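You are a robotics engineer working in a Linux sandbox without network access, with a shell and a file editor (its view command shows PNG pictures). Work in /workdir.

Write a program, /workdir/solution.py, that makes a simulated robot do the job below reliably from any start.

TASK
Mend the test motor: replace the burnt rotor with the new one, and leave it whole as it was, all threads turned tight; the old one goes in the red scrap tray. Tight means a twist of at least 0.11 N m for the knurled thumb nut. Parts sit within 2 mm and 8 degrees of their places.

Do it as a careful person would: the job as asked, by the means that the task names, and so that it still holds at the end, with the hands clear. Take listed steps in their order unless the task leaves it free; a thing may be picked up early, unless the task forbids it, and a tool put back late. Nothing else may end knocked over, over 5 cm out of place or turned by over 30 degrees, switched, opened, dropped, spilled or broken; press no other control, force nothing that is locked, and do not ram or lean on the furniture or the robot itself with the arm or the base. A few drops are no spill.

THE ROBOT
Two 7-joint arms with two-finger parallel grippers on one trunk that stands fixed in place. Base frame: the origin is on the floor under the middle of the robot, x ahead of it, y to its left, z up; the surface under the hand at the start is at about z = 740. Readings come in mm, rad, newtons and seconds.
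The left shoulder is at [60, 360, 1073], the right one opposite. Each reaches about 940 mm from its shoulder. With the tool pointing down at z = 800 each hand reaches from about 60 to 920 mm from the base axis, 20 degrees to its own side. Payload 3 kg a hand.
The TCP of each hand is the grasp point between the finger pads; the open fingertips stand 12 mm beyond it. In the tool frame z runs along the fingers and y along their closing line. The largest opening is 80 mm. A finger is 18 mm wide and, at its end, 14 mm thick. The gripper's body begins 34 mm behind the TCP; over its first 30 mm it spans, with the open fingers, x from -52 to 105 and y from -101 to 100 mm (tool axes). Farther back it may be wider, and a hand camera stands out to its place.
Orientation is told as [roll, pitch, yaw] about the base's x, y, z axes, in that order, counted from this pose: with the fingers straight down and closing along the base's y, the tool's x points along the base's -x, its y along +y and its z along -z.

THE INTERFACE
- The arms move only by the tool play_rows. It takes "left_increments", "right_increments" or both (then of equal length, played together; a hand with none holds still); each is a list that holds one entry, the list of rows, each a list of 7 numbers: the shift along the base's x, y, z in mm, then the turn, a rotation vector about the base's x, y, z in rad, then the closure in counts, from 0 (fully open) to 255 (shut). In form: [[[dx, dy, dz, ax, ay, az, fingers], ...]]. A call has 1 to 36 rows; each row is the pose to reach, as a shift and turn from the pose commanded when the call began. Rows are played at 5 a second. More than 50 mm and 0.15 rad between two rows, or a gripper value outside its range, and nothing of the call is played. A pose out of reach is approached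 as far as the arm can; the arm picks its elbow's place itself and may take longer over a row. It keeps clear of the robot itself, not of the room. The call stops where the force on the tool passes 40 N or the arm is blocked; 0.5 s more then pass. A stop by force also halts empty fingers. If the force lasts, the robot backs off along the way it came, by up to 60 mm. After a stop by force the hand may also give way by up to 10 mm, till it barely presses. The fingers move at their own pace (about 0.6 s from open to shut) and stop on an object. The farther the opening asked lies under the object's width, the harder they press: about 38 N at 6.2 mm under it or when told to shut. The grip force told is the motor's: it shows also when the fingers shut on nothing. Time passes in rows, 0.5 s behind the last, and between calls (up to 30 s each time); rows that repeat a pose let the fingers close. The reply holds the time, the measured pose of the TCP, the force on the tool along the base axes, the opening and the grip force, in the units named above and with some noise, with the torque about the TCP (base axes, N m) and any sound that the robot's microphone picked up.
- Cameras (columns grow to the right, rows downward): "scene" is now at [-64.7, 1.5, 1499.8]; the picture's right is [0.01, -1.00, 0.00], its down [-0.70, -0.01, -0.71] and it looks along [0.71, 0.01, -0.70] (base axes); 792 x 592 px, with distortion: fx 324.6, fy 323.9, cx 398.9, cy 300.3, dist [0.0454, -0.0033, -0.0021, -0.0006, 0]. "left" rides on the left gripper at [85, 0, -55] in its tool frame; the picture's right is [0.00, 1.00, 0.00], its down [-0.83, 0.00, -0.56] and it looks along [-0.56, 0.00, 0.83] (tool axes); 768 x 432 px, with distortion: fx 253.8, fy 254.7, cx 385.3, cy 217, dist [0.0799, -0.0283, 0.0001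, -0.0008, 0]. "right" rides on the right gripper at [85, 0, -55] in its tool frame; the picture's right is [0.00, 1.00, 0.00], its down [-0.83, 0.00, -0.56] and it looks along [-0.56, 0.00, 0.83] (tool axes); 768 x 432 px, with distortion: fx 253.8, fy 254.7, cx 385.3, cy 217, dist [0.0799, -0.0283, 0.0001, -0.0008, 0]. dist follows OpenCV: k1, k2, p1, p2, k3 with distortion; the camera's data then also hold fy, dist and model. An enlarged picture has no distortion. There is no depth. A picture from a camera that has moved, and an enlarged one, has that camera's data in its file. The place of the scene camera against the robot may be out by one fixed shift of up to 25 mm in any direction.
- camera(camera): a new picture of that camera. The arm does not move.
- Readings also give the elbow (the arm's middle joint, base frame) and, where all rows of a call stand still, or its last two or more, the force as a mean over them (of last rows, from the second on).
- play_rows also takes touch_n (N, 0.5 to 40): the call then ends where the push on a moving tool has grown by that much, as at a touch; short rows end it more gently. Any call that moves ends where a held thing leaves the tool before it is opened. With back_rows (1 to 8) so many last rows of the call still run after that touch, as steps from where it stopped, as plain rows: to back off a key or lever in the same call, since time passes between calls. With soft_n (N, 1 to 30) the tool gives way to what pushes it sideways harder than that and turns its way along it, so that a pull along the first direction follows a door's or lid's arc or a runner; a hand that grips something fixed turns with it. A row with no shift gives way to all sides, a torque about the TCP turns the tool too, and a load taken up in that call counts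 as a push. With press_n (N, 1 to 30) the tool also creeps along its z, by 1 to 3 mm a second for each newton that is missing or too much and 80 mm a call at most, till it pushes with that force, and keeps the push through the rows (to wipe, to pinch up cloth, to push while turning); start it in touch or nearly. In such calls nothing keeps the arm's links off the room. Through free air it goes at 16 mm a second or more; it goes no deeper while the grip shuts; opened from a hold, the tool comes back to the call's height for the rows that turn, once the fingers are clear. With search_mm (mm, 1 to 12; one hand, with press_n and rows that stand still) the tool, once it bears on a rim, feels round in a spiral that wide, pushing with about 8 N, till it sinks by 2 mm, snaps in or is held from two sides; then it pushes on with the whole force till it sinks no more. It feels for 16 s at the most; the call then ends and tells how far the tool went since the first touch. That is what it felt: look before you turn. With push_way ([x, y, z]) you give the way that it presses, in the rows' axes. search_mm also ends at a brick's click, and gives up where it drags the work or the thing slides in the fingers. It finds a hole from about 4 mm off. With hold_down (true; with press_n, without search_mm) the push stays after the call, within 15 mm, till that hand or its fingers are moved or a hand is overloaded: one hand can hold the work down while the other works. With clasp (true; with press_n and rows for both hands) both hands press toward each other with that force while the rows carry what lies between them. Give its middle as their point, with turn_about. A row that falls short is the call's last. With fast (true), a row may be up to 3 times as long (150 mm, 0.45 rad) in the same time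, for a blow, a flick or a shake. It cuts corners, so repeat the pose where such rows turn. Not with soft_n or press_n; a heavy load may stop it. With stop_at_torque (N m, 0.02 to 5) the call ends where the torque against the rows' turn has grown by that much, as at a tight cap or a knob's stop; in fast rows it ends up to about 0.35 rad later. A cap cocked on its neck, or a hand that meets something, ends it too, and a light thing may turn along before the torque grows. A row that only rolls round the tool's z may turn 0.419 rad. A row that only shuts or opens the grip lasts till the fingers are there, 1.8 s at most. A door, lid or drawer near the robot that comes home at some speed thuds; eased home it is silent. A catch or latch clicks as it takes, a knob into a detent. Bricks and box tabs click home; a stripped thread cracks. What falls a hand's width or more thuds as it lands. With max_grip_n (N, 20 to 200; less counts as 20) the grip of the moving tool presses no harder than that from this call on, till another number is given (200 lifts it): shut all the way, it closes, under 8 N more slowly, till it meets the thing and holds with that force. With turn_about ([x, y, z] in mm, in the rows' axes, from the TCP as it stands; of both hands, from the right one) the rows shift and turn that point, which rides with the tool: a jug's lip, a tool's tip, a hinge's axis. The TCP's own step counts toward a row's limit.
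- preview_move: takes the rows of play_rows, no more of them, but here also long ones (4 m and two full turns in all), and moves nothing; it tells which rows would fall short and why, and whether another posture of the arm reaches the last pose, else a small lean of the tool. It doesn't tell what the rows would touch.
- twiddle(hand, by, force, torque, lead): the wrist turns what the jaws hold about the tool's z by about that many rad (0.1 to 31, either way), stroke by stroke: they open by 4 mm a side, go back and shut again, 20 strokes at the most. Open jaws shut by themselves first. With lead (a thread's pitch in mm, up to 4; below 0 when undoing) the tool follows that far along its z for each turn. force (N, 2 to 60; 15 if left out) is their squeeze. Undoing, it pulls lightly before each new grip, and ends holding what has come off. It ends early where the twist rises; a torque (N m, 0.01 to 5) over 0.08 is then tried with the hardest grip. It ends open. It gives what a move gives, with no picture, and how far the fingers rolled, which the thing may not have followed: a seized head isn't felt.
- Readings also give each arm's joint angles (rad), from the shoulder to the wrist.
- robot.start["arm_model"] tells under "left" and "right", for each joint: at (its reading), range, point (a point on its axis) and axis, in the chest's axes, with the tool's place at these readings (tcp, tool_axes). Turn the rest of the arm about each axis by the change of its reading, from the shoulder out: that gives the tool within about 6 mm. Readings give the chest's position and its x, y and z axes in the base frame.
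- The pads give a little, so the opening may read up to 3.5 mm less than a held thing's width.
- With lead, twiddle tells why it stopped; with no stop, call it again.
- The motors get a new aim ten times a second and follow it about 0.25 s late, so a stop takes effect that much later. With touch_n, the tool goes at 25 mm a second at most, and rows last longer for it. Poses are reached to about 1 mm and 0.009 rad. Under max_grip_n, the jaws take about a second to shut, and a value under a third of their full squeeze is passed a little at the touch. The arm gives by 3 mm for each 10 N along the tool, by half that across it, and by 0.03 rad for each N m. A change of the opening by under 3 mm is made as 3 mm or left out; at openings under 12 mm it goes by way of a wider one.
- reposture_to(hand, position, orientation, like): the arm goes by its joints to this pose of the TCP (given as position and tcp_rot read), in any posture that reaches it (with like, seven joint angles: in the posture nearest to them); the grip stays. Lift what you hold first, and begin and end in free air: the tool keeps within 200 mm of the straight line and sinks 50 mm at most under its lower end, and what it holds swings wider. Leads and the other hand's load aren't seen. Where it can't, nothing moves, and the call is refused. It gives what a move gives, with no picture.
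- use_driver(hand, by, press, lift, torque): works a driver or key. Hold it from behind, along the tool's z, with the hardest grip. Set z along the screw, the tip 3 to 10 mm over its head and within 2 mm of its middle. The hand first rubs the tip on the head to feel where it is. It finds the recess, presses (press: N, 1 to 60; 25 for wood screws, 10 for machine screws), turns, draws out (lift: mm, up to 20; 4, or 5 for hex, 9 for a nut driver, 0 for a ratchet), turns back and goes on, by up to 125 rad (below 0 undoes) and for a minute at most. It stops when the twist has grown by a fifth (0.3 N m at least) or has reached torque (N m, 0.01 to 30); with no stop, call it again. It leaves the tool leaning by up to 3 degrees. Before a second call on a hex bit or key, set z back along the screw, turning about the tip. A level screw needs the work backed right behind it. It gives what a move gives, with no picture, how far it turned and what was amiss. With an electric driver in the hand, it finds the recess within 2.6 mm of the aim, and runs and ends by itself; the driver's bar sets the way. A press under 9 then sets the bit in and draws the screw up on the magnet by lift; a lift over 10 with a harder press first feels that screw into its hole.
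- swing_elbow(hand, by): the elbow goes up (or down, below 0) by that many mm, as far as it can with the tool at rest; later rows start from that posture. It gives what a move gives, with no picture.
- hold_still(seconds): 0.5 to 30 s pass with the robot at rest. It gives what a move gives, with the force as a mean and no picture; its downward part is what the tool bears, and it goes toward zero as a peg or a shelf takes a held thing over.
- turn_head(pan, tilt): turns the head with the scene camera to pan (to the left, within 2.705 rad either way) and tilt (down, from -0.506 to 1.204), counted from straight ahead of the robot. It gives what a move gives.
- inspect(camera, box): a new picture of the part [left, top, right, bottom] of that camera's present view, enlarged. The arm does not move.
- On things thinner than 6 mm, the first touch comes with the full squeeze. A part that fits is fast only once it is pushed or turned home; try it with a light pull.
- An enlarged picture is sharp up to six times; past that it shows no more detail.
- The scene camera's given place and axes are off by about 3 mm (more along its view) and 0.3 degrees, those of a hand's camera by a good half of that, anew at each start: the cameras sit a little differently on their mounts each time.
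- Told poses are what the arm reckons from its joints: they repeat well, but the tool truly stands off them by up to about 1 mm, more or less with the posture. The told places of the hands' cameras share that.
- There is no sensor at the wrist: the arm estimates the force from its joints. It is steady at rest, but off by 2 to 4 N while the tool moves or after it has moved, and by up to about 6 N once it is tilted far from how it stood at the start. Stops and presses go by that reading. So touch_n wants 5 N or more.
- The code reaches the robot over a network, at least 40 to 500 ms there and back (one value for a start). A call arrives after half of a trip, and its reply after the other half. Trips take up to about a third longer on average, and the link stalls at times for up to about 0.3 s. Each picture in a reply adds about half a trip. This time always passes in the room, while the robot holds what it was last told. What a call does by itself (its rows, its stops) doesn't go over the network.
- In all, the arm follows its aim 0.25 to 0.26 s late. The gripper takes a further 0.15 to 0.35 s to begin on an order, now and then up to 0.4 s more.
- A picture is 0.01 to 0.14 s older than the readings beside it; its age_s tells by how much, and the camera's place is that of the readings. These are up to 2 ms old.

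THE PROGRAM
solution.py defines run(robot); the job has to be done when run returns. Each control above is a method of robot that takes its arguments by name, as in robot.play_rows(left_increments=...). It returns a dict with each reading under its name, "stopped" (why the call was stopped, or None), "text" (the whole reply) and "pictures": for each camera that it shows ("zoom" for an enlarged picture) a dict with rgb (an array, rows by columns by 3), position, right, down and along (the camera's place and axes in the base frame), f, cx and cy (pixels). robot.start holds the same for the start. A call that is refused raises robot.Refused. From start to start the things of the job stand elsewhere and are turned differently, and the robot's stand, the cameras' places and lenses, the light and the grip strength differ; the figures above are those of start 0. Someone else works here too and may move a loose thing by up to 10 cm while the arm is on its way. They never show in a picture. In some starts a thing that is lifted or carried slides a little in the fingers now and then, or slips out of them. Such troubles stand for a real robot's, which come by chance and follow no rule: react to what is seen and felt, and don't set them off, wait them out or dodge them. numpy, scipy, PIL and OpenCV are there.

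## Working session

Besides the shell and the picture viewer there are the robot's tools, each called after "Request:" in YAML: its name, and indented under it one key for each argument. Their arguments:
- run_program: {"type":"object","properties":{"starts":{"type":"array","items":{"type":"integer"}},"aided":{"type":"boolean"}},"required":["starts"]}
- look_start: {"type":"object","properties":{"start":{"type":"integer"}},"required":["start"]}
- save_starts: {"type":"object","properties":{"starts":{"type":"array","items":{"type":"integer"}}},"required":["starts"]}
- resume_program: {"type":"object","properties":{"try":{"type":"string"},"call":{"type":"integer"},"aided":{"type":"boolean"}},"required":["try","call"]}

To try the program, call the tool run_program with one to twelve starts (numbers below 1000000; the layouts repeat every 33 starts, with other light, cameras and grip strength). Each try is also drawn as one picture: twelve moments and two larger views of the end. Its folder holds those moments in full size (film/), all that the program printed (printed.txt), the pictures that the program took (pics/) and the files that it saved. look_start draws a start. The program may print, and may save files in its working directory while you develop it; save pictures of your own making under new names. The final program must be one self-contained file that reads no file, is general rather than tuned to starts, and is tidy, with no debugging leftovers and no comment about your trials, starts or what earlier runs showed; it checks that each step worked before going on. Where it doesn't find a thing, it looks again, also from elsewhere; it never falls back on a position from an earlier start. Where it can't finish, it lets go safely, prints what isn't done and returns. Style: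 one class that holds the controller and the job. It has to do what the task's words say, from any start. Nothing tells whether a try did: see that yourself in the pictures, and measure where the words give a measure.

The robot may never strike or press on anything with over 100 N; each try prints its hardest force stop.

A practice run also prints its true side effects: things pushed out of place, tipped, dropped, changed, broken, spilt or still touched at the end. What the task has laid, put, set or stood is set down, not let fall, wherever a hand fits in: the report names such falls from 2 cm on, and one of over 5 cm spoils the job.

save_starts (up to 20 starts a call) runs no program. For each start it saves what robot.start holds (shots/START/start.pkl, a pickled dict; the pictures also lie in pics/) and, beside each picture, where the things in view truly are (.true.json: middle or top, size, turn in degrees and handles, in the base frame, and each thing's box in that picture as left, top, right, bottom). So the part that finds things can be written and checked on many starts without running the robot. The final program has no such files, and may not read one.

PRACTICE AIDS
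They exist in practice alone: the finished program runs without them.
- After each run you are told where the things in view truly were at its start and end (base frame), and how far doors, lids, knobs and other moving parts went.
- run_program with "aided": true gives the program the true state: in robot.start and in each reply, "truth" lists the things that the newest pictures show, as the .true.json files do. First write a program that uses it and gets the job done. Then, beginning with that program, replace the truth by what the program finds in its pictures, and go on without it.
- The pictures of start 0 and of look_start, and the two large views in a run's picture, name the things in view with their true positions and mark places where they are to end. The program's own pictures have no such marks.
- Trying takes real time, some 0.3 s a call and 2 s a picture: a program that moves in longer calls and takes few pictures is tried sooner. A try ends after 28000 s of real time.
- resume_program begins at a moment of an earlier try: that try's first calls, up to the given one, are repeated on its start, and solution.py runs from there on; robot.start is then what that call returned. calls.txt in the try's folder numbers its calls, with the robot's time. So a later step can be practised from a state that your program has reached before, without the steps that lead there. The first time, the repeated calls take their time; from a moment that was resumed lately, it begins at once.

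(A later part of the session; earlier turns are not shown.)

Request:
run_program:
  starts: [200,201,202,203,204,205,206,207,208,209,210,211]

```text
start 200: the program ran to its end; ended at 790 s after 347 calls; force stops 0; side effects: none; picture: runs/041_start200/film.png
truly, at the start (base frame, mm): motor frame middle [720.0, -20.0, 798.0], turned 90.0 degrees; field stator middle [720.0, -20.0, 793.0], turned 90.0 degrees; new rotor middle [752.0, -127.0, 755.0], turned -79.0 degrees; bearing bridge middle [720.0, -20.0, 827.0], turned 90.0 degrees; knurled thumb nut middle [720.0, -53.0, 848.0], turned 90.0 degrees; knurled thumb nut middle [720.0, 13.0, 848.0], turned 90.0 degrees; burnt rotor middle [720.0, -20.0, 798.0], turned 90.0 degrees; red scrap tray top [720.0, 205.0, 743.0], turned 90.0 degrees; leaflet middle [478.0, -57.0, 873.0], turned 91.0 degrees; red scrap tray middle [720.0, 205.0, 760.0], turned 90.0 degrees
truly, at the end (base frame, mm): motor frame middle [720.0, -20.0, 798.0], turned 89.0 degrees; field stator middle [720.0, -20.0, 793.0], turned 89.0 degrees; new rotor middle [720.0, -20.0, 798.0], turned -140.0 degrees; bearing bridge middle [719.0, -20.0, 827.0], turned 89.0 degrees; knurled thumb nut middle [720.0, -53.0, 848.0], turned -46.0 degrees; knurled thumb nut middle [720.0, 13.0, 848.0], turned -118.0 degrees; burnt rotor middle [714.0, 214.0, 758.0], turned -63.0 degrees; red scrap tray top [720.0, 205.0, 743.0], turned 90.0 degrees; red scrap tray middle [720.0, 205.0, 760.0], turned 90.0 degrees
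Trouble: the left nut has slipped from the fingers
Trouble: the bridge has slipped from the fingers
Trouble: the bridge has slipped from the fingers
The motor is mended.

start 201: the program ran to its end; ended at 782 s after 339 calls; force stops 0; side effects: none; picture: runs/041_start201/film.png
truly, at the start (base frame, mm): motor frame middle [720.0, 30.0, 798.0], turned 90.0 degrees; field stator middle [720.0, 30.0, 793.0], turned 90.0 degrees; new rotor middle [649.0, -158.0, 754.0], turned 171.0 degrees; bearing bridge middle [720.0, 30.0, 827.0], turned 90.0 degrees; knurled thumb nut middle [720.0, -3.0, 848.0], turned 90.0 degrees; knurled thumb nut middle [720.0, 63.0, 848.0], turned 90.0 degrees; burnt rotor middle [720.0, 30.0, 798.0], turned 90.0 degrees; red scrap tray top [720.0, 255.0, 743.0], turned 90.0 degrees; rotor holder middle [720.0, -150.0, 748.0], turned 90.0 degrees; red scrap tray middle [720.0, 255.0, 760.0], turned 90.0 degrees; leaflet middle [479.0, 50.0, 873.0], turned 90.0 degrees
truly, at the end (base frame, mm): motor frame middle [720.0, 30.0, 798.0], turned 89.0 degrees; field stator middle [720.0, 30.0, 793.0], turned 89.0 degrees; new rotor middle [720.0, 30.0, 798.0], turned 168.0 degrees; bearing bridge middle [720.0, 30.0, 827.0], turned 89.0 degrees; knurled thumb nut middle [720.0, -3.0, 848.0], turned -45.0 degrees; knurled thumb nut middle [720.0, 63.0, 848.0], turned -153.0 degrees; burnt rotor middle [720.0, 255.0, 758.0], turned 5.0 degrees; red scrap tray top [720.0, 255.0, 743.0], turned 90.0 degrees; red scrap tray middle [720.0, 255.0, 760.0], turned 90.0 degrees
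The motor is mended.

start 202: the program ran to its end; ended at 700 s after 310 calls; force stops 0; side effects: none; picture: runs/041_start202/film.png
truly, at the start (base frame, mm): motor frame middle [720.0, -20.0, 798.0], turned 90.0 degrees; field stator middle [720.0, -20.0, 793.0], turned 90.0 degrees; new rotor middle [640.0, -121.0, 754.0], turned -108.0 degrees; bearing bridge middle [720.0, -20.0, 827.0], turned 90.0 degrees; knurled thumb nut middle [720.0, -53.0, 848.0], turned 90.0 degrees; knurled thumb nut middle [720.0, 13.0, 848.0], turned 90.0 degrees; burnt rotor middle [720.0, -20.0, 798.0], turned 90.0 degrees; red scrap tray top [720.0, 205.0, 743.0], turned 90.0 degrees; leaflet middle [476.0, -20.0, 873.0], turned 90.0 degrees; rotor holder middle [720.0, -200.0, 748.0], turned 90.0 degrees; red scrap tray middle [720.0, 205.0, 760.0], turned 90.0 degrees
truly, at the end (base frame, mm): motor frame middle [720.0, -20.0, 798.0], turned 90.0 degrees; field stator middle [721.0, -19.0, 793.0], turned 90.0 degrees; new rotor middle [720.0, -20.0, 798.0], turned -166.0 degrees; bearing bridge middle [720.0, -19.0, 827.0], turned 90.0 degrees; knurled thumb nut middle [720.0, -53.0, 848.0], turned -111.0 degrees; knurled thumb nut middle [720.0, 13.0, 848.0], turned -128.0 degrees; burnt rotor middle [700.0, 243.0, 758.0], turned -60.0 degrees; red scrap tray top [720.0, 205.0, 743.0], turned 90.0 degrees; red scrap tray middle [720.0, 205.0, 760.0], turned 90.0 degrees; rotor holder middle [720.0, -200.0, 748.0], turned 90.0 degrees
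Trouble: the burnt rotor is not where it was
The motor is mended.

start 203: the program ran to its end; ended at 790 s after 352 calls; force stops 0; side effects: none; picture: runs/041_start203/film.png
truly, at the start (base frame, mm): motor frame middle [720.0, 80.0, 798.0], turned 90.0 degrees; field stator middle [720.0, 80.0, 793.0], turned 90.0 degrees; new rotor middle [627.0, 58.0, 754.0], turned 124.0 degrees; bearing bridge middle [720.0, 80.0, 827.0], turned 90.0 degrees; knurled thumb nut middle [720.0, 47.0, 848.0], turned 90.0 degrees; knurled thumb nut middle [720.0, 113.0, 848.0], turned 90.0 degrees; burnt rotor middle [720.0, 80.0, 798.0], turned 90.0 degrees; red scrap tray top [720.0, 305.0, 743.0], turned 90.0 degrees; rotor holder middle [720.0, -100.0, 748.0], turned 90.0 degrees; leaflet middle [476.0, 80.0, 873.0], turned 90.0 degrees; red scrap tray middle [720.0, 305.0, 760.0], turned 90.0 degrees
truly, at the end (base frame, mm): motor frame middle [720.0, 80.0, 798.0], turned 89.0 degrees; field stator middle [720.0, 80.0, 793.0], turned 88.0 degrees; new rotor middle [720.0, 80.0, 798.0], turned 131.0 degrees; bearing bridge middle [720.0, 80.0, 827.0], turned 88.0 degrees; knurled thumb nut middle [720.0, 47.0, 848.0], turned -14.0 degrees; knurled thumb nut middle [720.0, 113.0, 848.0], turned -178.0 degrees; burnt rotor middle [720.0, 303.0, 758.0], turned -180.0 degrees; red scrap tray top [720.0, 305.0, 743.0], turned 90.0 degrees; red scrap tray middle [720.0, 305.0, 760.0], turned 90.0 degrees
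Trouble: the bridge has slipped from the fingers
Trouble: the right nut is not where it was
The motor is mended.

start 204: the program ran to its end; ended at 772 s after 364 calls; force stops 0; side effects: none; picture: runs/041_start204/film.png
truly, at the start (base frame, mm): motor frame middle [770.0, 30.0, 798.0], turned 90.0 degrees; field stator middle [770.0, 30.0, 793.0], turned 90.0 degrees; new rotor middle [689.0, -64.0, 754.0], turned 75.0 degrees; bearing bridge middle [770.0, 30.0, 827.0], turned 90.0 degrees; knurled thumb nut middle [770.0, -3.0, 848.0], turned 90.0 degrees; knurled thumb nut middle [770.0, 63.0, 848.0], turned 90.0 degrees; burnt rotor middle [770.0, 30.0, 798.0], turned 90.0 degrees; red scrap tray top [770.0, 255.0, 743.0], turned 90.0 degrees; leaflet middle [526.0, 30.0, 873.0], turned 90.0 degrees; rotor holder middle [770.0, -150.0, 748.0], turned 90.0 degrees; red scrap tray middle [770.0, 255.0, 760.0], turned 90.0 degrees
truly, at the end (base frame, mm): motor frame middle [770.0, 30.0, 798.0], turned 89.0 degrees; field stator middle [770.0, 30.0, 793.0], turned 89.0 degrees; new rotor middle [770.0, 30.0, 798.0], turned 179.0 degrees; bearing bridge middle [770.0, 30.0, 827.0], turned 90.0 degrees; knurled thumb nut middle [770.0, -3.0, 848.0], turned -31.0 degrees; knurled thumb nut middle [770.0, 63.0, 848.0], turned -126.0 degrees; burnt rotor middle [777.0, 253.0, 758.0], turned 0.0 degrees; red scrap tray top [770.0, 255.0, 743.0], turned 90.0 degrees; red scrap tray middle [770.0, 255.0, 760.0], turned 90.0 degrees
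Trouble: the burnt rotor has slipped from the fingers
The motor is mended.

start 205: the program ran to its end; ended at 752 s after 309 calls; force stops 0; side effects: none; picture: runs/041_start205/film.png
truly, at the start (base frame, mm): motor frame middle [720.0, 80.0, 798.0], turned 90.0 degrees; field stator middle [720.0, 80.0, 793.0], turned 90.0 degrees; new rotor middle [689.0, -211.0, 754.0], turned 136.0 degrees; bearing bridge middle [720.0, 80.0, 827.0], turned 90.0 degrees; knurled thumb nut middle [720.0, 47.0, 848.0], turned 90.0 degrees; knurled thumb nut middle [720.0, 113.0, 848.0], turned 90.0 degrees; burnt rotor middle [720.0, 80.0, 798.0], turned 90.0 degrees; red scrap tray top [720.0, 305.0, 743.0], turned 90.0 degrees; leaflet middle [517.0, 63.0, 873.0], turned 89.0 degrees; red scrap tray middle [720.0, 305.0, 760.0], turned 90.0 degrees; rotor holder middle [720.0, -100.0, 748.0], turned 90.0 degrees
truly, at the end (base frame, mm): motor frame middle [720.0, 80.0, 798.0], turned 89.0 degrees; field stator middle [719.0, 80.0, 793.0], turned 89.0 degrees; new rotor middle [720.0, 80.0, 798.0], turned 167.0 degrees; bearing bridge middle [720.0, 79.0, 827.0], turned 90.0 degrees; knurled thumb nut middle [720.0, 47.0, 848.0], turned -51.0 degrees; knurled thumb nut middle [720.0, 113.0, 848.0], turned -172.0 degrees; burnt rotor middle [725.0, 306.0, 758.0], turned 0.0 degrees; red scrap tray top [720.0, 305.0, 743.0], turned 90.0 degrees; red scrap tray middle [720.0, 305.0, 760.0], turned 90.0 degrees
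The motor is mended.

start 206: the program ran to its end; ended at 658 s after 309 calls; force stops 0; side effects: none; picture: runs/041_start206/film.png
truly, at the start (base frame, mm): motor frame middle [720.0, 30.0, 798.0], turned 90.0 degrees; field stator middle [720.0, 30.0, 793.0], turned 90.0 degrees; new rotor middle [638.0, -23.0, 754.0], turned -50.0 degrees; bearing bridge middle [720.0, 30.0, 827.0], turned 90.0 degrees; knurled thumb nut middle [720.0, -3.0, 848.0], turned 90.0 degrees; knurled thumb nut middle [720.0, 63.0, 848.0], turned 90.0 degrees; burnt rotor middle [720.0, 30.0, 798.0], turned 90.0 degrees; red scrap tray top [720.0, 255.0, 743.0], turned 90.0 degrees; rotor holder middle [720.0, -150.0, 748.0], turned 90.0 degrees; red scrap tray middle [720.0, 255.0, 760.0], turned 90.0 degrees; leaflet middle [470.0, 23.0, 873.0], turned 89.0 degrees
truly, at the end (base frame, mm): motor frame middle [720.0, 30.0, 798.0], turned 89.0 degrees; field stator middle [720.0, 30.0, 793.0], turned 89.0 degrees; new rotor middle [720.0, 30.0, 798.0], turned 175.0 degrees; bearing bridge middle [720.0, 30.0, 827.0], turned 89.0 degrees; knurled thumb nut middle [720.0, -3.0, 848.0], turned -45.0 degrees; knurled thumb nut middle [720.0, 63.0, 848.0], turned -168.0 degrees; burnt rotor middle [721.0, 254.0, 758.0], turned 179.0 degrees; red scrap tray top [720.0, 255.0, 743.0], turned 90.0 degrees; red scrap tray middle [720.0, 255.0, 760.0], turned 90.0 degrees
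The motor is mended.

start 207: the program ran to its end; ended at 708 s after 313 calls; force stops 0; side effects: none; picture: runs/041_start207/film.png
truly, at the start (base frame, mm): motor frame middle [720.0, -70.0, 798.0], turned 90.0 degrees; field stator middle [720.0, -70.0, 793.0], turned 90.0 degrees; new rotor middle [756.0, 47.0, 754.0], turned 57.0 degrees; bearing bridge middle [720.0, -70.0, 827.0], turned 90.0 degrees; knurled thumb nut middle [720.0, -103.0, 848.0], turned 90.0 degrees; knurled thumb nut middle [720.0, -37.0, 848.0], turned 90.0 degrees; burnt rotor middle [720.0, -70.0, 798.0], turned 90.0 degrees; red scrap tray top [720.0, 155.0, 743.0], turned 90.0 degrees; leaflet middle [505.0, 28.0, 873.0], turned 86.0 degrees; rotor holder middle [720.0, -250.0, 748.0], turned 90.0 degrees; red scrap tray middle [720.0, 155.0, 760.0], turned 90.0 degrees
truly, at the end (base frame, mm): motor frame middle [720.0, -70.0, 798.0], turned 89.0 degrees; field stator middle [721.0, -71.0, 793.0], turned 89.0 degrees; new rotor middle [720.0, -71.0, 798.0], turned -29.0 degrees; bearing bridge middle [720.0, -71.0, 827.0], turned 89.0 degrees; knurled thumb nut middle [720.0, -103.0, 848.0], turned -49.0 degrees; knurled thumb nut middle [720.0, -37.0, 848.0], turned -174.0 degrees; burnt rotor middle [717.0, 160.0, 758.0], turned 116.0 degrees; red scrap tray top [720.0, 155.0, 743.0], turned 90.0 degrees; rotor holder middle [720.0, -250.0, 748.0], turned 90.0 degrees
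The motor is mended.

start 208: the program ran to its end; ended at 832 s after 342 calls; force stops 0; side effects: none; picture: runs/041_start208/film.png
truly, at the start (base frame, mm): motor frame middle [770.0, 30.0, 798.0], turned 90.0 degrees; field stator middle [770.0, 30.0, 793.0], turned 90.0 degrees; new rotor middle [886.0, -131.0, 754.0], turned 108.0 degrees; bearing bridge middle [770.0, 30.0, 827.0], turned 90.0 degrees; knurled thumb nut middle [770.0, -3.0, 848.0], turned 90.0 degrees; knurled thumb nut middle [770.0, 63.0, 848.0], turned 90.0 degrees; burnt rotor middle [770.0, 30.0, 798.0], turned 90.0 degrees; red scrap tray top [749.0, 158.0, 743.0], turned 1.0 degrees; leaflet middle [525.0, 38.0, 873.0], turned 92.0 degrees; rotor holder middle [770.0, -150.0, 748.0], turned 90.0 degrees; red scrap tray middle [749.0, 158.0, 760.0], turned 1.0 degrees
truly, at the end (base frame, mm): motor frame middle [770.0, 30.0, 798.0], turned 89.0 degrees; field stator middle [770.0, 29.0, 793.0], turned 88.0 degrees; new rotor middle [770.0, 30.0, 798.0], turned 155.0 degrees; bearing bridge middle [770.0, 29.0, 827.0], turned 89.0 degrees; knurled thumb nut middle [770.0, -3.0, 848.0], turned -42.0 degrees; knurled thumb nut middle [770.0, 63.0, 848.0], turned -177.0 degrees; burnt rotor middle [753.0, 157.0, 758.0], turned 1.0 degrees; red scrap tray top [749.0, 158.0, 743.0], turned 1.0 degrees
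The motor is mended.

start 209: the program ran to its end; ended at 492 s after 171 calls; force stops 0; side effects: none; picture: runs/041_start209/film.png
truly, at the start (base frame, mm): motor frame middle [720.0, -70.0, 798.0], turned 90.0 degrees; field stator middle [720.0, -70.0, 793.0], turned 90.0 degrees; new rotor middle [885.0, -163.0, 754.0], turned 166.0 degrees; bearing bridge middle [720.0, -70.0, 827.0], turned 90.0 degrees; knurled thumb nut middle [720.0, -103.0, 848.0], turned 90.0 degrees; knurled thumb nut middle [720.0, -37.0, 848.0], turned 90.0 degrees; burnt rotor middle [720.0, -70.0, 798.0], turned 90.0 degrees; red scrap tray top [720.0, 155.0, 743.0], turned 90.0 degrees; leaflet middle [472.0, -100.0, 873.0], turned 88.0 degrees; red scrap tray middle [720.0, 155.0, 760.0], turned 90.0 degrees; rotor holder middle [720.0, -250.0, 748.0], turned 90.0 degrees
truly, at the end (base frame, mm): motor frame middle [720.0, -70.0, 798.0], turned 91.0 degrees; field stator middle [720.0, -70.0, 793.0], turned 91.0 degrees; new rotor middle [921.0, -92.0, 754.0], turned 156.0 degrees; bearing bridge middle [810.0, -330.0, 757.0], turned 90.0 degrees; knurled thumb nut middle [660.0, -180.0, 746.0], turned -69.0 degrees; knurled thumb nut middle [721.0, -329.0, 746.0], turned -70.0 degrees; burnt rotor middle [703.0, 193.0, 758.0], turned -65.0 degrees; red scrap tray top [720.0, 155.0, 743.0], turned 90.0 degrees; rotor holder middle [720.0, -250.0, 748.0], turned 90.0 degrees; leaflet middle [472.0, -100.0, 873.0], turned 88.0 degrees
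Trouble: the burnt rotor is not where it was
Trouble: the new rotor is not where it was
Trouble: the new rotor lies where no hand can take it
Trouble: the new rotor lies where no hand can take it
Trouble: the new rotor lies where no hand can take it
Trouble: the new rotor lies where no hand can take it
Trouble: the new rotor lies where no hand can take it
Trouble: the new rotor lies where no hand can take it
Trouble: the new rotor lies where no hand can take it
Not done: put in the new rotor, put on the bridge, straighten the stator, tighten the left nut, tighten the right nut

start 210: the program ran to its end; ended at 787 s after 340 calls; force stops 0; side effects: none; picture: runs/041_start210/film.png
truly, at the start (base frame, mm): motor frame middle [720.0, -70.0, 798.0], turned 90.0 degrees; field stator middle [720.0, -70.0, 793.0], turned 90.0 degrees; new rotor middle [869.0, -163.0, 754.0], turned -8.0 degrees; bearing bridge middle [720.0, -70.0, 827.0], turned 90.0 degrees; knurled thumb nut middle [720.0, -103.0, 848.0], turned 90.0 degrees; knurled thumb nut middle [720.0, -37.0, 848.0], turned 90.0 degrees; burnt rotor middle [720.0, -70.0, 798.0], turned 90.0 degrees; red scrap tray top [720.0, 155.0, 743.0], turned 90.0 degrees; leaflet middle [519.0, -166.0, 873.0], turned 85.0 degrees; rotor holder middle [720.0, -250.0, 748.0], turned 90.0 degrees; red scrap tray middle [720.0, 155.0, 760.0], turned 90.0 degrees
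truly, at the end (base frame, mm): motor frame middle [720.0, -70.0, 798.0], turned 89.0 degrees; field stator middle [721.0, -70.0, 793.0], turned 89.0 degrees; new rotor middle [720.0, -70.0, 798.0], turned 18.0 degrees; bearing bridge middle [719.0, -70.0, 827.0], turned 89.0 degrees; knurled thumb nut middle [720.0, -103.0, 848.0], turned -38.0 degrees; knurled thumb nut middle [720.0, -37.0, 848.0], turned -148.0 degrees; burnt rotor middle [727.0, 154.0, 758.0], turned 0.0 degrees; red scrap tray top [720.0, 155.0, 743.0], turned 90.0 degrees; leaflet middle [519.0, -166.0, 873.0], turned 85.0 degrees; rotor holder middle [720.0, -250.0, 748.0], turned 90.0 degrees
Trouble: the new rotor has slipped from the fingers
The motor is mended.

start 211: the program ran to its end; ended at 661 s after 310 calls; force stops 0; side effects: none; picture: runs/041_start211/film.png
truly, at the start (base frame, mm): motor frame middle [720.0, -70.0, 798.0], turned 90.0 degrees; field stator middle [720.0, -70.0, 793.0], turned 90.0 degrees; new rotor middle [810.0, -9.0, 754.0], turned -44.0 degrees; bearing bridge middle [720.0, -70.0, 827.0], turned 90.0 degrees; knurled thumb nut middle [720.0, -103.0, 848.0], turned 90.0 degrees; knurled thumb nut middle [720.0, -37.0, 848.0], turned 90.0 degrees; burnt rotor middle [720.0, -70.0, 798.0], turned 90.0 degrees; red scrap tray top [720.0, 155.0, 743.0], turned 90.0 degrees; leaflet middle [509.0, 23.0, 873.0], turned 82.0 degrees; red scrap tray middle [720.0, 155.0, 760.0], turned 90.0 degrees; rotor holder middle [720.0, -250.0, 748.0], turned 90.0 degrees
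truly, at the end (base frame, mm): motor frame middle [720.0, -70.0, 798.0], turned 89.0 degrees; field stator middle [720.0, -71.0, 793.0], turned 89.0 degrees; new rotor middle [720.0, -71.0, 798.0], turned -11.0 degrees; bearing bridge middle [720.0, -70.0, 827.0], turned 89.0 degrees; knurled thumb nut middle [720.0, -103.0, 848.0], turned -48.0 degrees; knurled thumb nut middle [720.0, -37.0, 848.0], turned -162.0 degrees; burnt rotor middle [730.0, 161.0, 758.0], turned -150.0 degrees; red scrap tray top [720.0, 155.0, 743.0], turned 90.0 degrees; rotor holder middle [720.0, -250.0, 748.0], turned 90.0 degrees
The motor is mended.
```

View /workdir/runs/041_start209/film.png

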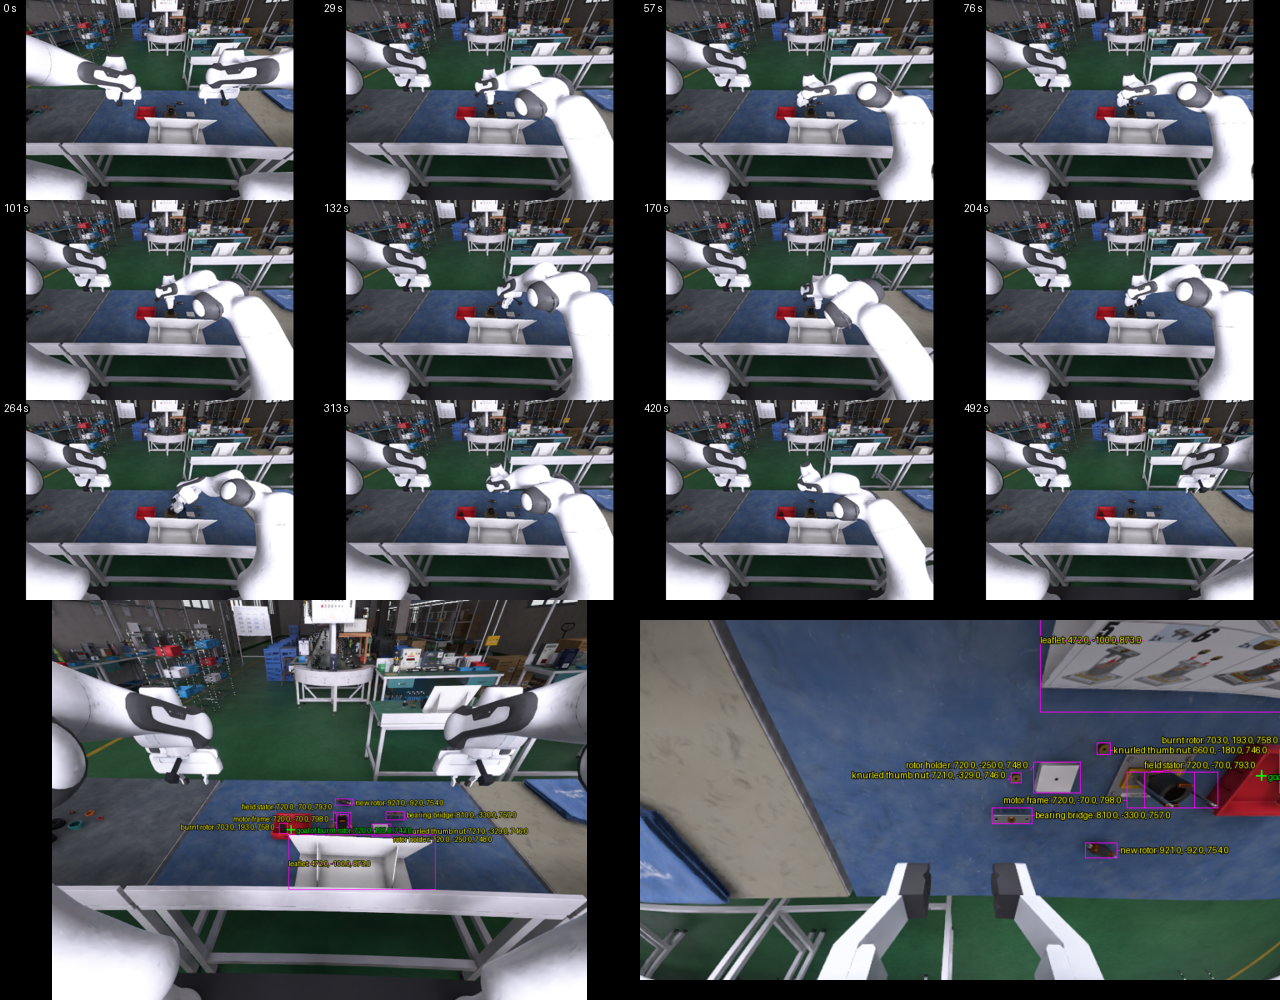

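```bash
cd /workdir/dev; ls ../runs/041_start209 ../runs/041_start209/pics | head -30; tail -30 ../runs/041_start209/calls.txt | cut -c1-160; cat fake.py; cat xlib.py; cat st.py; cat badmap.py
```

```text
../runs/041_start209:
calls.txt
film
film.png
pics
printed.txt
solution.py

../runs/041_start209/pics:
000_left.json
000_left.png
000_right.json
000_right.png
000_scene.json
000_scene.png
006_left.json
006_left.png
007_zoom.json
007_zoom.png
008_right.json
008_right.png
009_zoom.json
009_zoom.png
013_zoom.json
013_zoom.png
016_zoom.json
016_zoom.png
058_zoom.json
058_zoom.png
063_zoom.json
142 369.1 s camera
143 374.1 s play_rows
144 374.3 s inspect
145 393.8 s play_rows
146 394.0 s camera
147 396.0 s play_rows
148 396.2 s camera
149 401.1 s play_rows
150 401.3 s inspect
151 420.1 s play_rows
152 420.3 s camera
153 422.2 s play_rows
154 422.4 s camera
155 427.3 s play_rows
156 427.5 s inspect
157 446.6 s play_rows
158 446.8 s camera
159 448.8 s play_rows
160 448.9 s camera
161 452.8 s play_rows
162 453.0 s inspect
163 466.6 s play_rows
164 466.8 s camera
165 468.6 s play_rows
166 468.8 s camera
167 472.7 s play_rows
168 472.9 s inspect
169 489.3 s play_rows
170 490.4 s play_rows
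171 491.6 s play_rows
"""kinematic stand-in with ideal sight, to catch logic errors before a run.  fake.py [-s slip_prob] starts..."""
import sys,os,glob,pickle,time,numpy as np
sys.path.insert(0,'/workdir/dev'); import viz
src=''.join(open(f).read() for f in sorted(glob.glob('/workdir/dev/src/*.py')))
exec(compile(src,'/tmp/all.py','exec')); open('/tmp/all.py','w').write(src)
np.set_printoptions(precision=1,suppress=True,linewidth=200)
def layout(s):
    T=viz.truth(s)
    for f in ('sl','sr'):
        fn=f'/workdir/runs/014_start{s}/{f}'
        if os.path.exists(fn+'.pkl'): T.update({t['name']:t for t in viz.load(fn)['truth'] if 'centre' in t})
    W={'table':(UP*740,EYE)}
    def pr(n): t=T[n]; return np.array([*t['centre'][:2],740.]),turn(UP*np.radians(t['yaw']-90))
    p,R=pr('leaflet'); W['leaflet']=(p+R@[96,0,0],R); W['tray']=pr('red scrap tray'); W['motor']=pr('motor frame')
    W['holder']=pr('rotor holder') if 'rotor holder' in T else (np.array([950,-400,740.]),EYE)
    for n in SEATS: W[n]=compose(W['motor'],(np.array(SEATS[n],float),EYE))
    t=T['new rotor']; ax=level(np.radians(t['yaw']+90)); ax[2]=np.sin(np.radians(t['tilt']-90)); ax=unit(ax)*(1 if s%33 in (0,9,20,31,32) else -1)*FLIPS
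    W['new rotor']=squared('new rotor',(np.array(t['centre'])-ax*6+UP*.3,np.column_stack([UP,np.cross(ax,UP),ax])))
    return W
FLIPS=1
class Loose(MotorRepair):
    def joint_room(self,hand,q):
        low,high=self.arms[hand]['range'].T
        return np.minimum(np.minimum(q-low,high-q).min(-1),np.minimum(q[...,3]-.45,q[...,5]-.1))
class Fake:
    class Refused(Exception): pass
    def __init__(s,start,slip,seed):
        s.start=viz.start(start); s.st={k:v for k,v in s.start.items() if k not in('pictures','arm_model')}; s.st['text']=''; s.st['stopped']=None
        s.m=Loose(s); s.m.state=s.st; s.W=layout(start); s.hold={}; s.slip=slip; s.rng=np.random.default_rng(seed); s.worst=(99,''); s.pics=0; s.gap={n:0. for n in NUTS}; s.slips=0; s.grip=GRIPS['nut'][0]
    def out(s,stopped=None): s.st['stopped']=stopped; return dict(s.st)
    def setp(s,h,p,R,q):
        s.st[h+'_position']=list(map(float,np.round(p,1))); s.st[h+'_tcp_rot']=list(map(float,np.round(Rotation.from_matrix(R@DOWN).as_euler('xyz'),3))); s.st[h+'_joint angles']=list(map(float,np.round(q,3)))
        if h in s.hold and s.hold[h][0] not in s.gap: s.W[s.hold[h][0]]=compose((p,R),s.hold[h][1])
    def seat(s,n): return compose(s.W['motor'],(np.array(SEATS[n],float),EYE))
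    def jaws(s,h,w):
        tool=s.m.pose(h)
        if h in s.hold:
            n,_,width=s.hold[h]
            if w>width: del s.hold[h]; s.drop(n) if not any(v[0]==n for v in s.hold.values()) else 0
            else: w=width
        elif w<s.st[h+'_gripper_width']:
            pad=placed(boxes(((-9,-s.st[h+'_gripper_width']/2,-8),(9,s.st[h+'_gripper_width']/2,12))),*tool)
            for n in SEATS if w<1 else ():
                p,R=s.W[n]
                if box_gap(placed(SHAPES[n].boxes,p,R),pad).min()<-1:
                    g=s.grip
                    if np.linalg.norm(g.pose[0])+14<np.linalg.norm(tool[0]-p): continue
                    if kind(n)=='rotor': y=tool[1][:,1]; Q=turn(swing(R[:,2],unit(R[:,2]-y*(y@R[:,2])) if g.width<40 else y*np.sign(y@R[:,2]))); R=Q@R; p=tool[0]+Q@(p-tool[0])
                    s.hold[h]=(n,compose(inverse(tool),(p,R)),g.width-1); w=g.width-1
        s.st[h+'_gripper_width']=round(w,1)
    def drop(s,n,wild=False):
        if n in s.gap: return
        p,R=s.W[n]; a=s.seat(n)
        if np.linalg.norm((p-a[0])[:2])<3 and abs(R[2,2])>.99 and p[2]-a[0][2]<20:
            if n in NUTS: s.gap[n]=THREAD; s.W[n]=raised(a,THREAD)
            else: s.W[n]=(a[0],R)
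            return
        rests=[r for r,_ in RESTS[kind(n)]]
        if wild:
            r=rests[s.rng.integers(len(rests))]
            for _ in range(200):
                R=turn(UP*s.rng.uniform(0,6.3))@r; q=np.append(p[:2]+s.rng.normal(0,45,2),740+foot(SHAPES[n],r))
                if 610<q[0]<900 and box_gap(placed(SHAPES[n].boxes,q,R),np.concatenate([placed(SHAPES[k].boxes,*v) for k,v in s.W.items() if k not in(n,'table')])).min()>3: break
            s.W[n]=(q,R); print('   ** slipped',n,q,R[2]); return
        ups=[S@r[2] for r in rests for S in SAME[kind(n)]]; u=max(ups,key=lambda u:u@R[2]); R=turn(swing(R@u,UP))@R
        fl=743 if (abs(compose(inverse(s.W['tray']),(p,R))[0][:2])<(60,75)).all() else 740
        fall=p[2]-fl-foot(SHAPES[n],R)
        if fall>12: print('   !! fall',n,fall)
        s.W[n]=(np.append(p[:2],fl+foot(SHAPES[n],R)),R)
    def play_rows(s,left_increments=None,right_increments=None,**k):
        for h,rows in(('left',left_increments),('right',right_increments)):
            if not rows: continue
            rows=np.array(rows[0]); assert len(rows)<=36
            p,R=s.m.pose(h); poses=[(p+r[:3],turn(r[3:6])@R) for r in rows]
            if 'press_n' in k and h in s.hold and not rows[-1,3:6].any():
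                n=s.hold[h][0]; poses=[raised((p,R),s.seat(n)[0][2]+THREAD*(n in NUTS)-s.W[n][0][2])]
                if n in NUTS: s.gap[n]=THREAD; s.W[n]=raised(s.seat(n),THREAD)
            for a,b in zip([(p,R)]+poses,poses):
                v=rotvec(b[1]@a[1].T); roll=np.linalg.norm(np.cross(v,a[1][:,2]))<5e-3
                assert np.linalg.norm(a[0]-b[0])<=50 and np.linalg.norm(v)<=(0.419 if roll else 0.15),(a,b)
            if np.linalg.norm(rows[0,:6])<1e-9: s.jaws(h,80-rows[0,6]*80/255)
            fine=[x for a,b in zip([(p,R)]+poses,poses) for x in line(a,b,step=8)]
            q=s.m.trace(h,s.m.joints(h),fine)
            if q is None: print('   !! cannot follow',h,poses[-1][0],'q',np.round(s.m.joints(h),2).tolist()); return s.out('out of reach')
            w=80-rows[-1,6]*80/255; n=s.hold[h][0] if h in s.hold else None
            P,RR=map(np.array,zip(*fine)); wd=s.st[h+'_gripper_width'] if n else min(w,s.st[h+'_gripper_width'])
            if 'touch_n' in k and not n and abs(rows[-1,2])<1 and np.linalg.norm(rows[-1,:2])>2:
                for name in SEATS:
                    for pp in P:
                        while box_gap(placed(hand_boxes(wd),pp,R),placed(SHAPES[name].boxes,*s.W[name])).min()<0: s.W[name]=(s.W[name][0]+unit(rows[-1,:3]*[1,1,0]),s.W[name][1])
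                if V: print('  sweep',h,P[0],P[-1])
            for name,v in s.W.items():
                if name==n or name in SEATS and np.linalg.norm(v[0]-P[-1])<12 or 'rotor' in name and np.linalg.norm(v[0]-P,axis=1).min()<45 and not n: continue
                ar=placed(SHAPES[name].boxes,*v)
                tips=hand_boxes(wd)
                if n and name not in('motor','base','table','tray','bridge','new rotor','burnt rotor'): tips=np.concatenate([tips,placed(SHAPES[n].boxes,*s.hold[h][1])])
                g=min(s.m.tool_gap(tips,P,RR,ar).min(),s.m.arm_gap(h,q,ar).min())
                if g<s.worst[0] and name!='table' or g<-.5: s.worst=(float(round(g,1)),name,float(s.st['t']))
                if g<-1: print('   !! touch',h,name,round(g,1),poses[-1][0],'holding',n)
            s.st[h+'_wrist_torque']=[0,0,0]
            if n in s.gap and abs(rows[-1,5])>.5 and rows[-1,6]>250:
                s.gap[n]-=-rows[-1,5]*PITCH/6.283; assert -.4<s.gap[n]<THREAD+.01,s.gap
                if s.gap[n]<0: s.gap[n]=0; s.st[h+'_wrist_torque']=[0,0,.2]
                s.W[n]=raised(s.seat(n),s.gap[n])
            s.setp(h,*poses[-1],q[-1]); s.jaws(h,w); s.st['t']=round(s.st['t']+.2*len(rows)+.7,1)
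            if n and n not in s.gap and np.linalg.norm(poses[-1][0]-p)>60 and s.rng.random()<s.slip:
                del s.hold[h]; s.st[h+'_gripper_width']=0; s.drop(n,True); s.slips+=1; return s.out('left the tool')
        return s.out()
    def swing_elbow(s,hand,by):
        p,R=s.m.pose(hand); q,room=s.m.postures(hand,p[None],R[None])
        if room[0]>0: s.setp(hand,p,R,q[0])
        s.st['t']+=1; return s.out()
    def reposture_to(s,hand,position,orientation,like):
        print('   reposture',hand); s.setp(hand,np.array(position),DOWN,np.array(like)); return s.out()
    def twiddle(s,hand,by,**k):
        s.jaws(hand,0); n=s.hold[hand][0]; p,R=s.m.pose(hand)
        if by<0:
            s.st['t']+=(THREAD-s.gap.pop(n))/PITCH*6.28*4; s.hold[hand]=(n,inverse(GRIPS['nut'][0].pose),17); s.setp(hand,p+UP*5,R,s.m.joints(hand)); return s.out('it has come off its thread and is still held')
        s.st['t']+=s.gap[n]/PITCH*6.28*4; s.gap[n]=0; s.W[n]=s.seat(n); s.jaws(hand,27); return s.out('the twist at the wrist rose to the torque asked for')
class Blind(MotorRepair):
    def picture(self,hand,point=None,size=0):
        F.pics+=1; tool=self.pose(hand); c=self.cameras[hand]; v=mounted(c.lens,compose(tool,c.mount)); v.tool=tool; c.mat=0; load=self.held[hand]
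        v.own=[None]+([(SHAPES[load.name],*compose(tool,inverse(load.pose)))] if load else []); return v
    def pick(self,hand,name,grip):
        if V: print('  pick',hand,name,'cost',round(grip.cost,1),self.things[name][0],self.things[name][1][:,2],'mark',[round(float(h.mark),1) for h in self.picks(hand,name,grip)[:1]],'t',round(F.st['t']),round(time.time()-T0))
        F.grip=grip; r=super().pick(hand,name,grip); F.grip=GRIPS['nut'][0]; return r
    def set_down(self,hand,rests):
        n=self.held[hand].name; super().set_down(hand,rests)
        if V: print('  set',hand,n,self.things[n][0],'t',round(F.st['t']),round(time.time()-T0))
def named(shape): return next((n for n in SHAPES if SHAPES[n] is shape),'motor').replace('whole','motor')
def visible(views,n):
    p=F.W[n][0]+UP*3; sc=[(SHAPES[k],*v) for k,v in F.W.items() if k!=n and n in SEATS and k!='table' and not(k in('motor','base','bridge') and np.linalg.norm((p-F.W['motor'][0])[:2])<40)]
    return any(inside(v,*project(v,p)) and cast(v.place,(p-v.place)[None],sc)[0][0]>.9 for v in views)
def fit(views,scene,shape,pose,spread,reach=4.,axes=EYE):
    if shape.radius<60 and not any(shape is x for x in SHAPES.values()): return pose,0
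    n=named(shape).replace('stator','motor'); p,R=F.W[n]
    if n in SEATS:
        z=R[:,2]
        R=turn(swing(pose[1][:,2],z))@pose[1] if n!='bridge' else max((R,R@FLIP),key=lambda r:np.trace(r.T@pose[1]))
    if np.linalg.norm(p-pose[0])>10 or np.linalg.norm(rotvec(R@pose[1].T))>.3 or n in SEATS and R[:,2]@F.W[n][1][:,2]<.9: return pose,0
    if n!='motor' and not visible(views,n): print('   !! hidden',n); return pose,0
    return (p+F.rng.normal(0,.25,3),R),.6
def search(views,scene,shape,*a): n=named(shape); return [F.W[n]] if visible(views,n) else []
if __name__=='__main__':
    a=sys.argv[1:]; slip=0; V='-v' in a; a=[x for x in a if x!='-v']; seed=0
    if '-s' in a: i=a.index('-s'); slip=float(a[i+1]); del a[i:i+2]
    if '-f' in a: a.remove('-f'); FLIPS=-1
    if '-r' in a: i=a.index('-r'); seed=int(a[i+1]); del a[i:i+2]
    for st in map(int,a or range(33)):
        F=Fake(st,slip,st+100*seed); T0=time.time(); print('== start',st); Blind(F).mend()
        ok=all(np.linalg.norm(F.W[n][0]-F.seat(n)[0])<1 for n in SEATS if n!='burnt rotor')
        print('   ',st,'OK' if ok else 'FAILED','sim',round(F.st['t']),'cpu',round(time.time()-T0),'pics',F.pics,'slips',F.slips,'worst',F.worst,flush=True)
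import numpy as np, cv2, pickle
from scipy.spatial.transform import Rotation as Rot
R0=np.diag([-1.,1,-1])
def Rz(a): return Rot.from_euler('z',a).as_matrix()
def Ry(a): return Rot.from_euler('y',a).as_matrix()
def Rx(a): return Rot.from_euler('x',a).as_matrix()
def down(yaw=0,pitch=0,roll=0): return Rz(np.radians(yaw))@Ry(np.radians(pitch))@Rx(np.radians(roll))@R0
class X:
    def __init__(s,robot):
        s.r=robot; s.last=robot.start; s.g={'left':0,'right':0}; s.n=0
        for h in s.g:
            w=s.last[h+'_gripper_width']
            if s.last[h+'_gripper_force']>5: s.g[h]=255
            else: s.g[h]=s.counts(w)
        s.cmd={h:s.pose(h) for h in s.g}
    def counts(s,w): return float(np.clip((80-w)/80*255,0,255))
    def pose(s,h):
        return np.array(s.last[h+'_position'],float), Rot.from_euler('xyz',s.last[h+'_tcp_rot']).as_matrix()@R0
    def show(s,h,tag=''):
        l=s.last
        print(tag,'t',l['t'],h,l[h+'_position'],l[h+'_tcp_rot'],'F',l[h+'_wrist_force'],'T',l[h+'_wrist_torque'],'w',l[h+'_gripper_width'],l[h+'_gripper_force'],'stop',l['stopped'])
        ex=[x for x in l['text'].split('\n') if not x.startswith(('left_','right_','t:','chest','head')) and 'joints allow' not in x]
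        if ex: print('   >>',ex)
    def call(s,name,**k):
        s.last=getattr(s.r,name)(**k)
        with open('log.pkl','ab') as f: pickle.dump((name,k,{a:b for a,b in s.last.items() if a!='pictures'}),f)
        return s.last
    def sync(s,h): s.cmd[h]=s.pose(h)
    def move(s,h,p=None,R=None,w=None,step=40,astep=0.13,hold=0,tag='',**k):
        p0,Ra=s.cmd[h]
        p=p0 if p is None else np.array(p,float); R=Ra if R is None else R
        if w is not None: s.g[h]=s.counts(w)
        d=p-p0; rv=Rot.from_matrix(R@Ra.T).as_rotvec()
        n=max(1,int(np.ceil(max(np.linalg.norm(d)/step,np.linalg.norm(rv)/astep))))
        fr=list(np.arange(1,n+1)/n)+[1.0]*hold; f0=0
        while fr:
            ch,fr=fr[:36],fr[36:]
            rows=[[*map(float,d*(f-f0)),*map(float,rv*(f-f0)),s.g[h]] for f in ch]
            f0=ch[-1]
            s.call('play_rows',**{h+'_increments':[rows]},**k)
            if s.last['stopped']: break
        if s.last['stopped'] or 'press_n' in k or 'soft_n' in k: s.sync(h)
        else: s.cmd[h]=(p,R)
        s.show(h,tag); return s.last
    def rel(s,h,d,**k): return s.move(h,s.cmd[h][0]+np.array(d,float),**k)
    def pic(s,cam,name,box=None):
        if box is None: r=s.r.camera(camera=cam); p=r['pictures'][cam]
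        else: r=s.r.inspect(camera=cam,box=[float(b) for b in box]); p=r['pictures']['zoom']
        cv2.imwrite(name+'.png',p['rgb'][:,:,::-1])
        pickle.dump(dict(pic=p,last={k:v for k,v in s.last.items() if k!='pictures'},truth=r.get('truth'),text=r['text']),open(name+'.pkl','wb'))
        return p
    def cam_pose(s,h):
        p,R=s.pose(h)
        return p+R@np.array([85,0,-55.]), R@np.array([[0,1,0],[-.8266,0,-.5627],[-.5627,0,.8266]]).T
    def zoom(s,h,name,P,size):
        c,A=s.cam_pose(h); q=A.T@(np.array(P,float)-c); k=s.r.start['pictures'][h] if h in s.r.start.get('pictures',{}) else dict(f=254,cx=384,cy=216)
        u=k['cx']+k['f']*q[0]/q[2]; v=k['cy']+k['f']*q[1]/q[2]; r=k['f']*size/2/q[2]
        return s.pic(h,name,[max(0,u-r),max(0,v-r),min(768,u+r),min(432,v+r)])
    def look(s,h,P,dist,yaw=0,pitch=0,**k):
        R=down(yaw,pitch); al=R@np.array([-.5627,0,.8266])
        c=np.array(P,float)-al*dist
        return s.move(h,c-R@np.array([85,0,-55.]),R,**k)

    def truth(s,*names):
        r=s.r.camera(camera='right')
        print('   truth',[(t['name'],t['centre'],t['yaw'],t.get('tilt')) for t in r.get('truth',[]) if 'centre' in t and any(n in t['name'] for n in names)])
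    def roll(s,h,a,pre=None,post=None,dz=0,**k):
        # a about the tool z (down)
        p,R=s.cmd[h]; ax=R[:,2]; n=int(np.ceil(abs(a)/0.41)); rows=[]
        if pre is not None: s.g[h]=s.counts(pre); rows.append([0,0,0,0,0,0,s.g[h]])
        for i in range(1,n+1): rows.append([0,0,dz*i/n,*map(float,ax*a*i/n),s.g[h]])
        if post is not None: rows.append(list(rows[-1])); s.g[h]=s.counts(post); rows.append(rows[-1][:6]+[s.g[h]])
        s.call('play_rows',**{h+'_increments':[rows]},**k)
        if s.last['stopped']: s.sync(h)
        else: s.cmd[h]=(p+[0,0,dz],Rot.from_rotvec(ax*a).as_matrix()@R)
        s.show(h,'roll'); print('      q7',s.last[h+'_joint angles'][6])
"""load(run, fitno) -> stand-in controller in the state of a real run just after that fit"""
import sys; _a=sys.argv; sys.argv=['x']; exec(open('/workdir/dev/fake.py').read().split("if __name__")[0]); sys.argv=_a
V=True; T0=time.time()
def items(fn):
    f=open(fn,'rb')
    while True:
        try: yield pickle.load(f)
        except EOFError: return
def load(run,n,slip=0):
    global F
    d=glob.glob('/workdir/runs/*'+run)[-1]; st=int(run.split('start')[1])
    rec=next(r for r in items(d+'/fits.pkl') if r['n']==n)
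    F=Fake(st%33,slip,0); W={k:(p,R) for k,p,R in rec['scene'] if k!='base'}; W[rec['name']]=squared(rec['name'],rec['res']) if rec['name'] in SEATS else rec['res']
    F.W=dict(W); F.gap={k:0. for k in NUTS if k in W and W[k][0][2]>840}
    l=[x[3] for x in items(d+'/log.pkl') if x[3]['t']<=rec['t']][-1]
    F.st.update({k:v for k,v in l.items() if k not in ('truth',)})
    j=Blind(F); j.state=F.st; j.things=dict(W); j.missing={}; j.laid={'burnt rotor'}
    for h in HANDS: j.reset_aim(h); j.opening[h]=j.width(h); j.cameras[h].mat=0
    return j
exec(open('/workdir/dev/st.py').read()); V=False
for kd in _a[1:]:
  for st,name,q,R in pickle.load(open('/tmp/bad_%s.pkl'%kd,'rb')):
    F=Fake(st,0,0); j=Blind(F); j.things={k:v for k,v in F.W.items() if k not in SEATS}; j.missing={}; m=j.things['motor'][0]
    if 'nut' in name: j.things.update({k:F.W[k] for k in('bridge',)})
    j.things[name]=(q,R)
    behind=compose(inverse(j.things['leaflet']),(q,R))[0][0]
    if behind<0: continue
    P=[(p.mark,h,g.cost) for g in GRIPS[kd] for h in HANDS for p in j.picks(h,name,g)[:1]]
    try: p,sp=j.next_move(name,[j.seat(name)],[g for g in GRIPS[kind(name)] if g.cost<1]); res='mark %.1f'%p.mark
    except RuntimeError: res='NONE'
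    print(kd,st,q[:2].round(),(q-m).round(),'up',R[2].round(1),'axis',R[:,2].round(1),'from leaflet %.0f'%behind,'picks',len(P),'%.1f'%max(P)[0] if P else '',res,flush=True)
```

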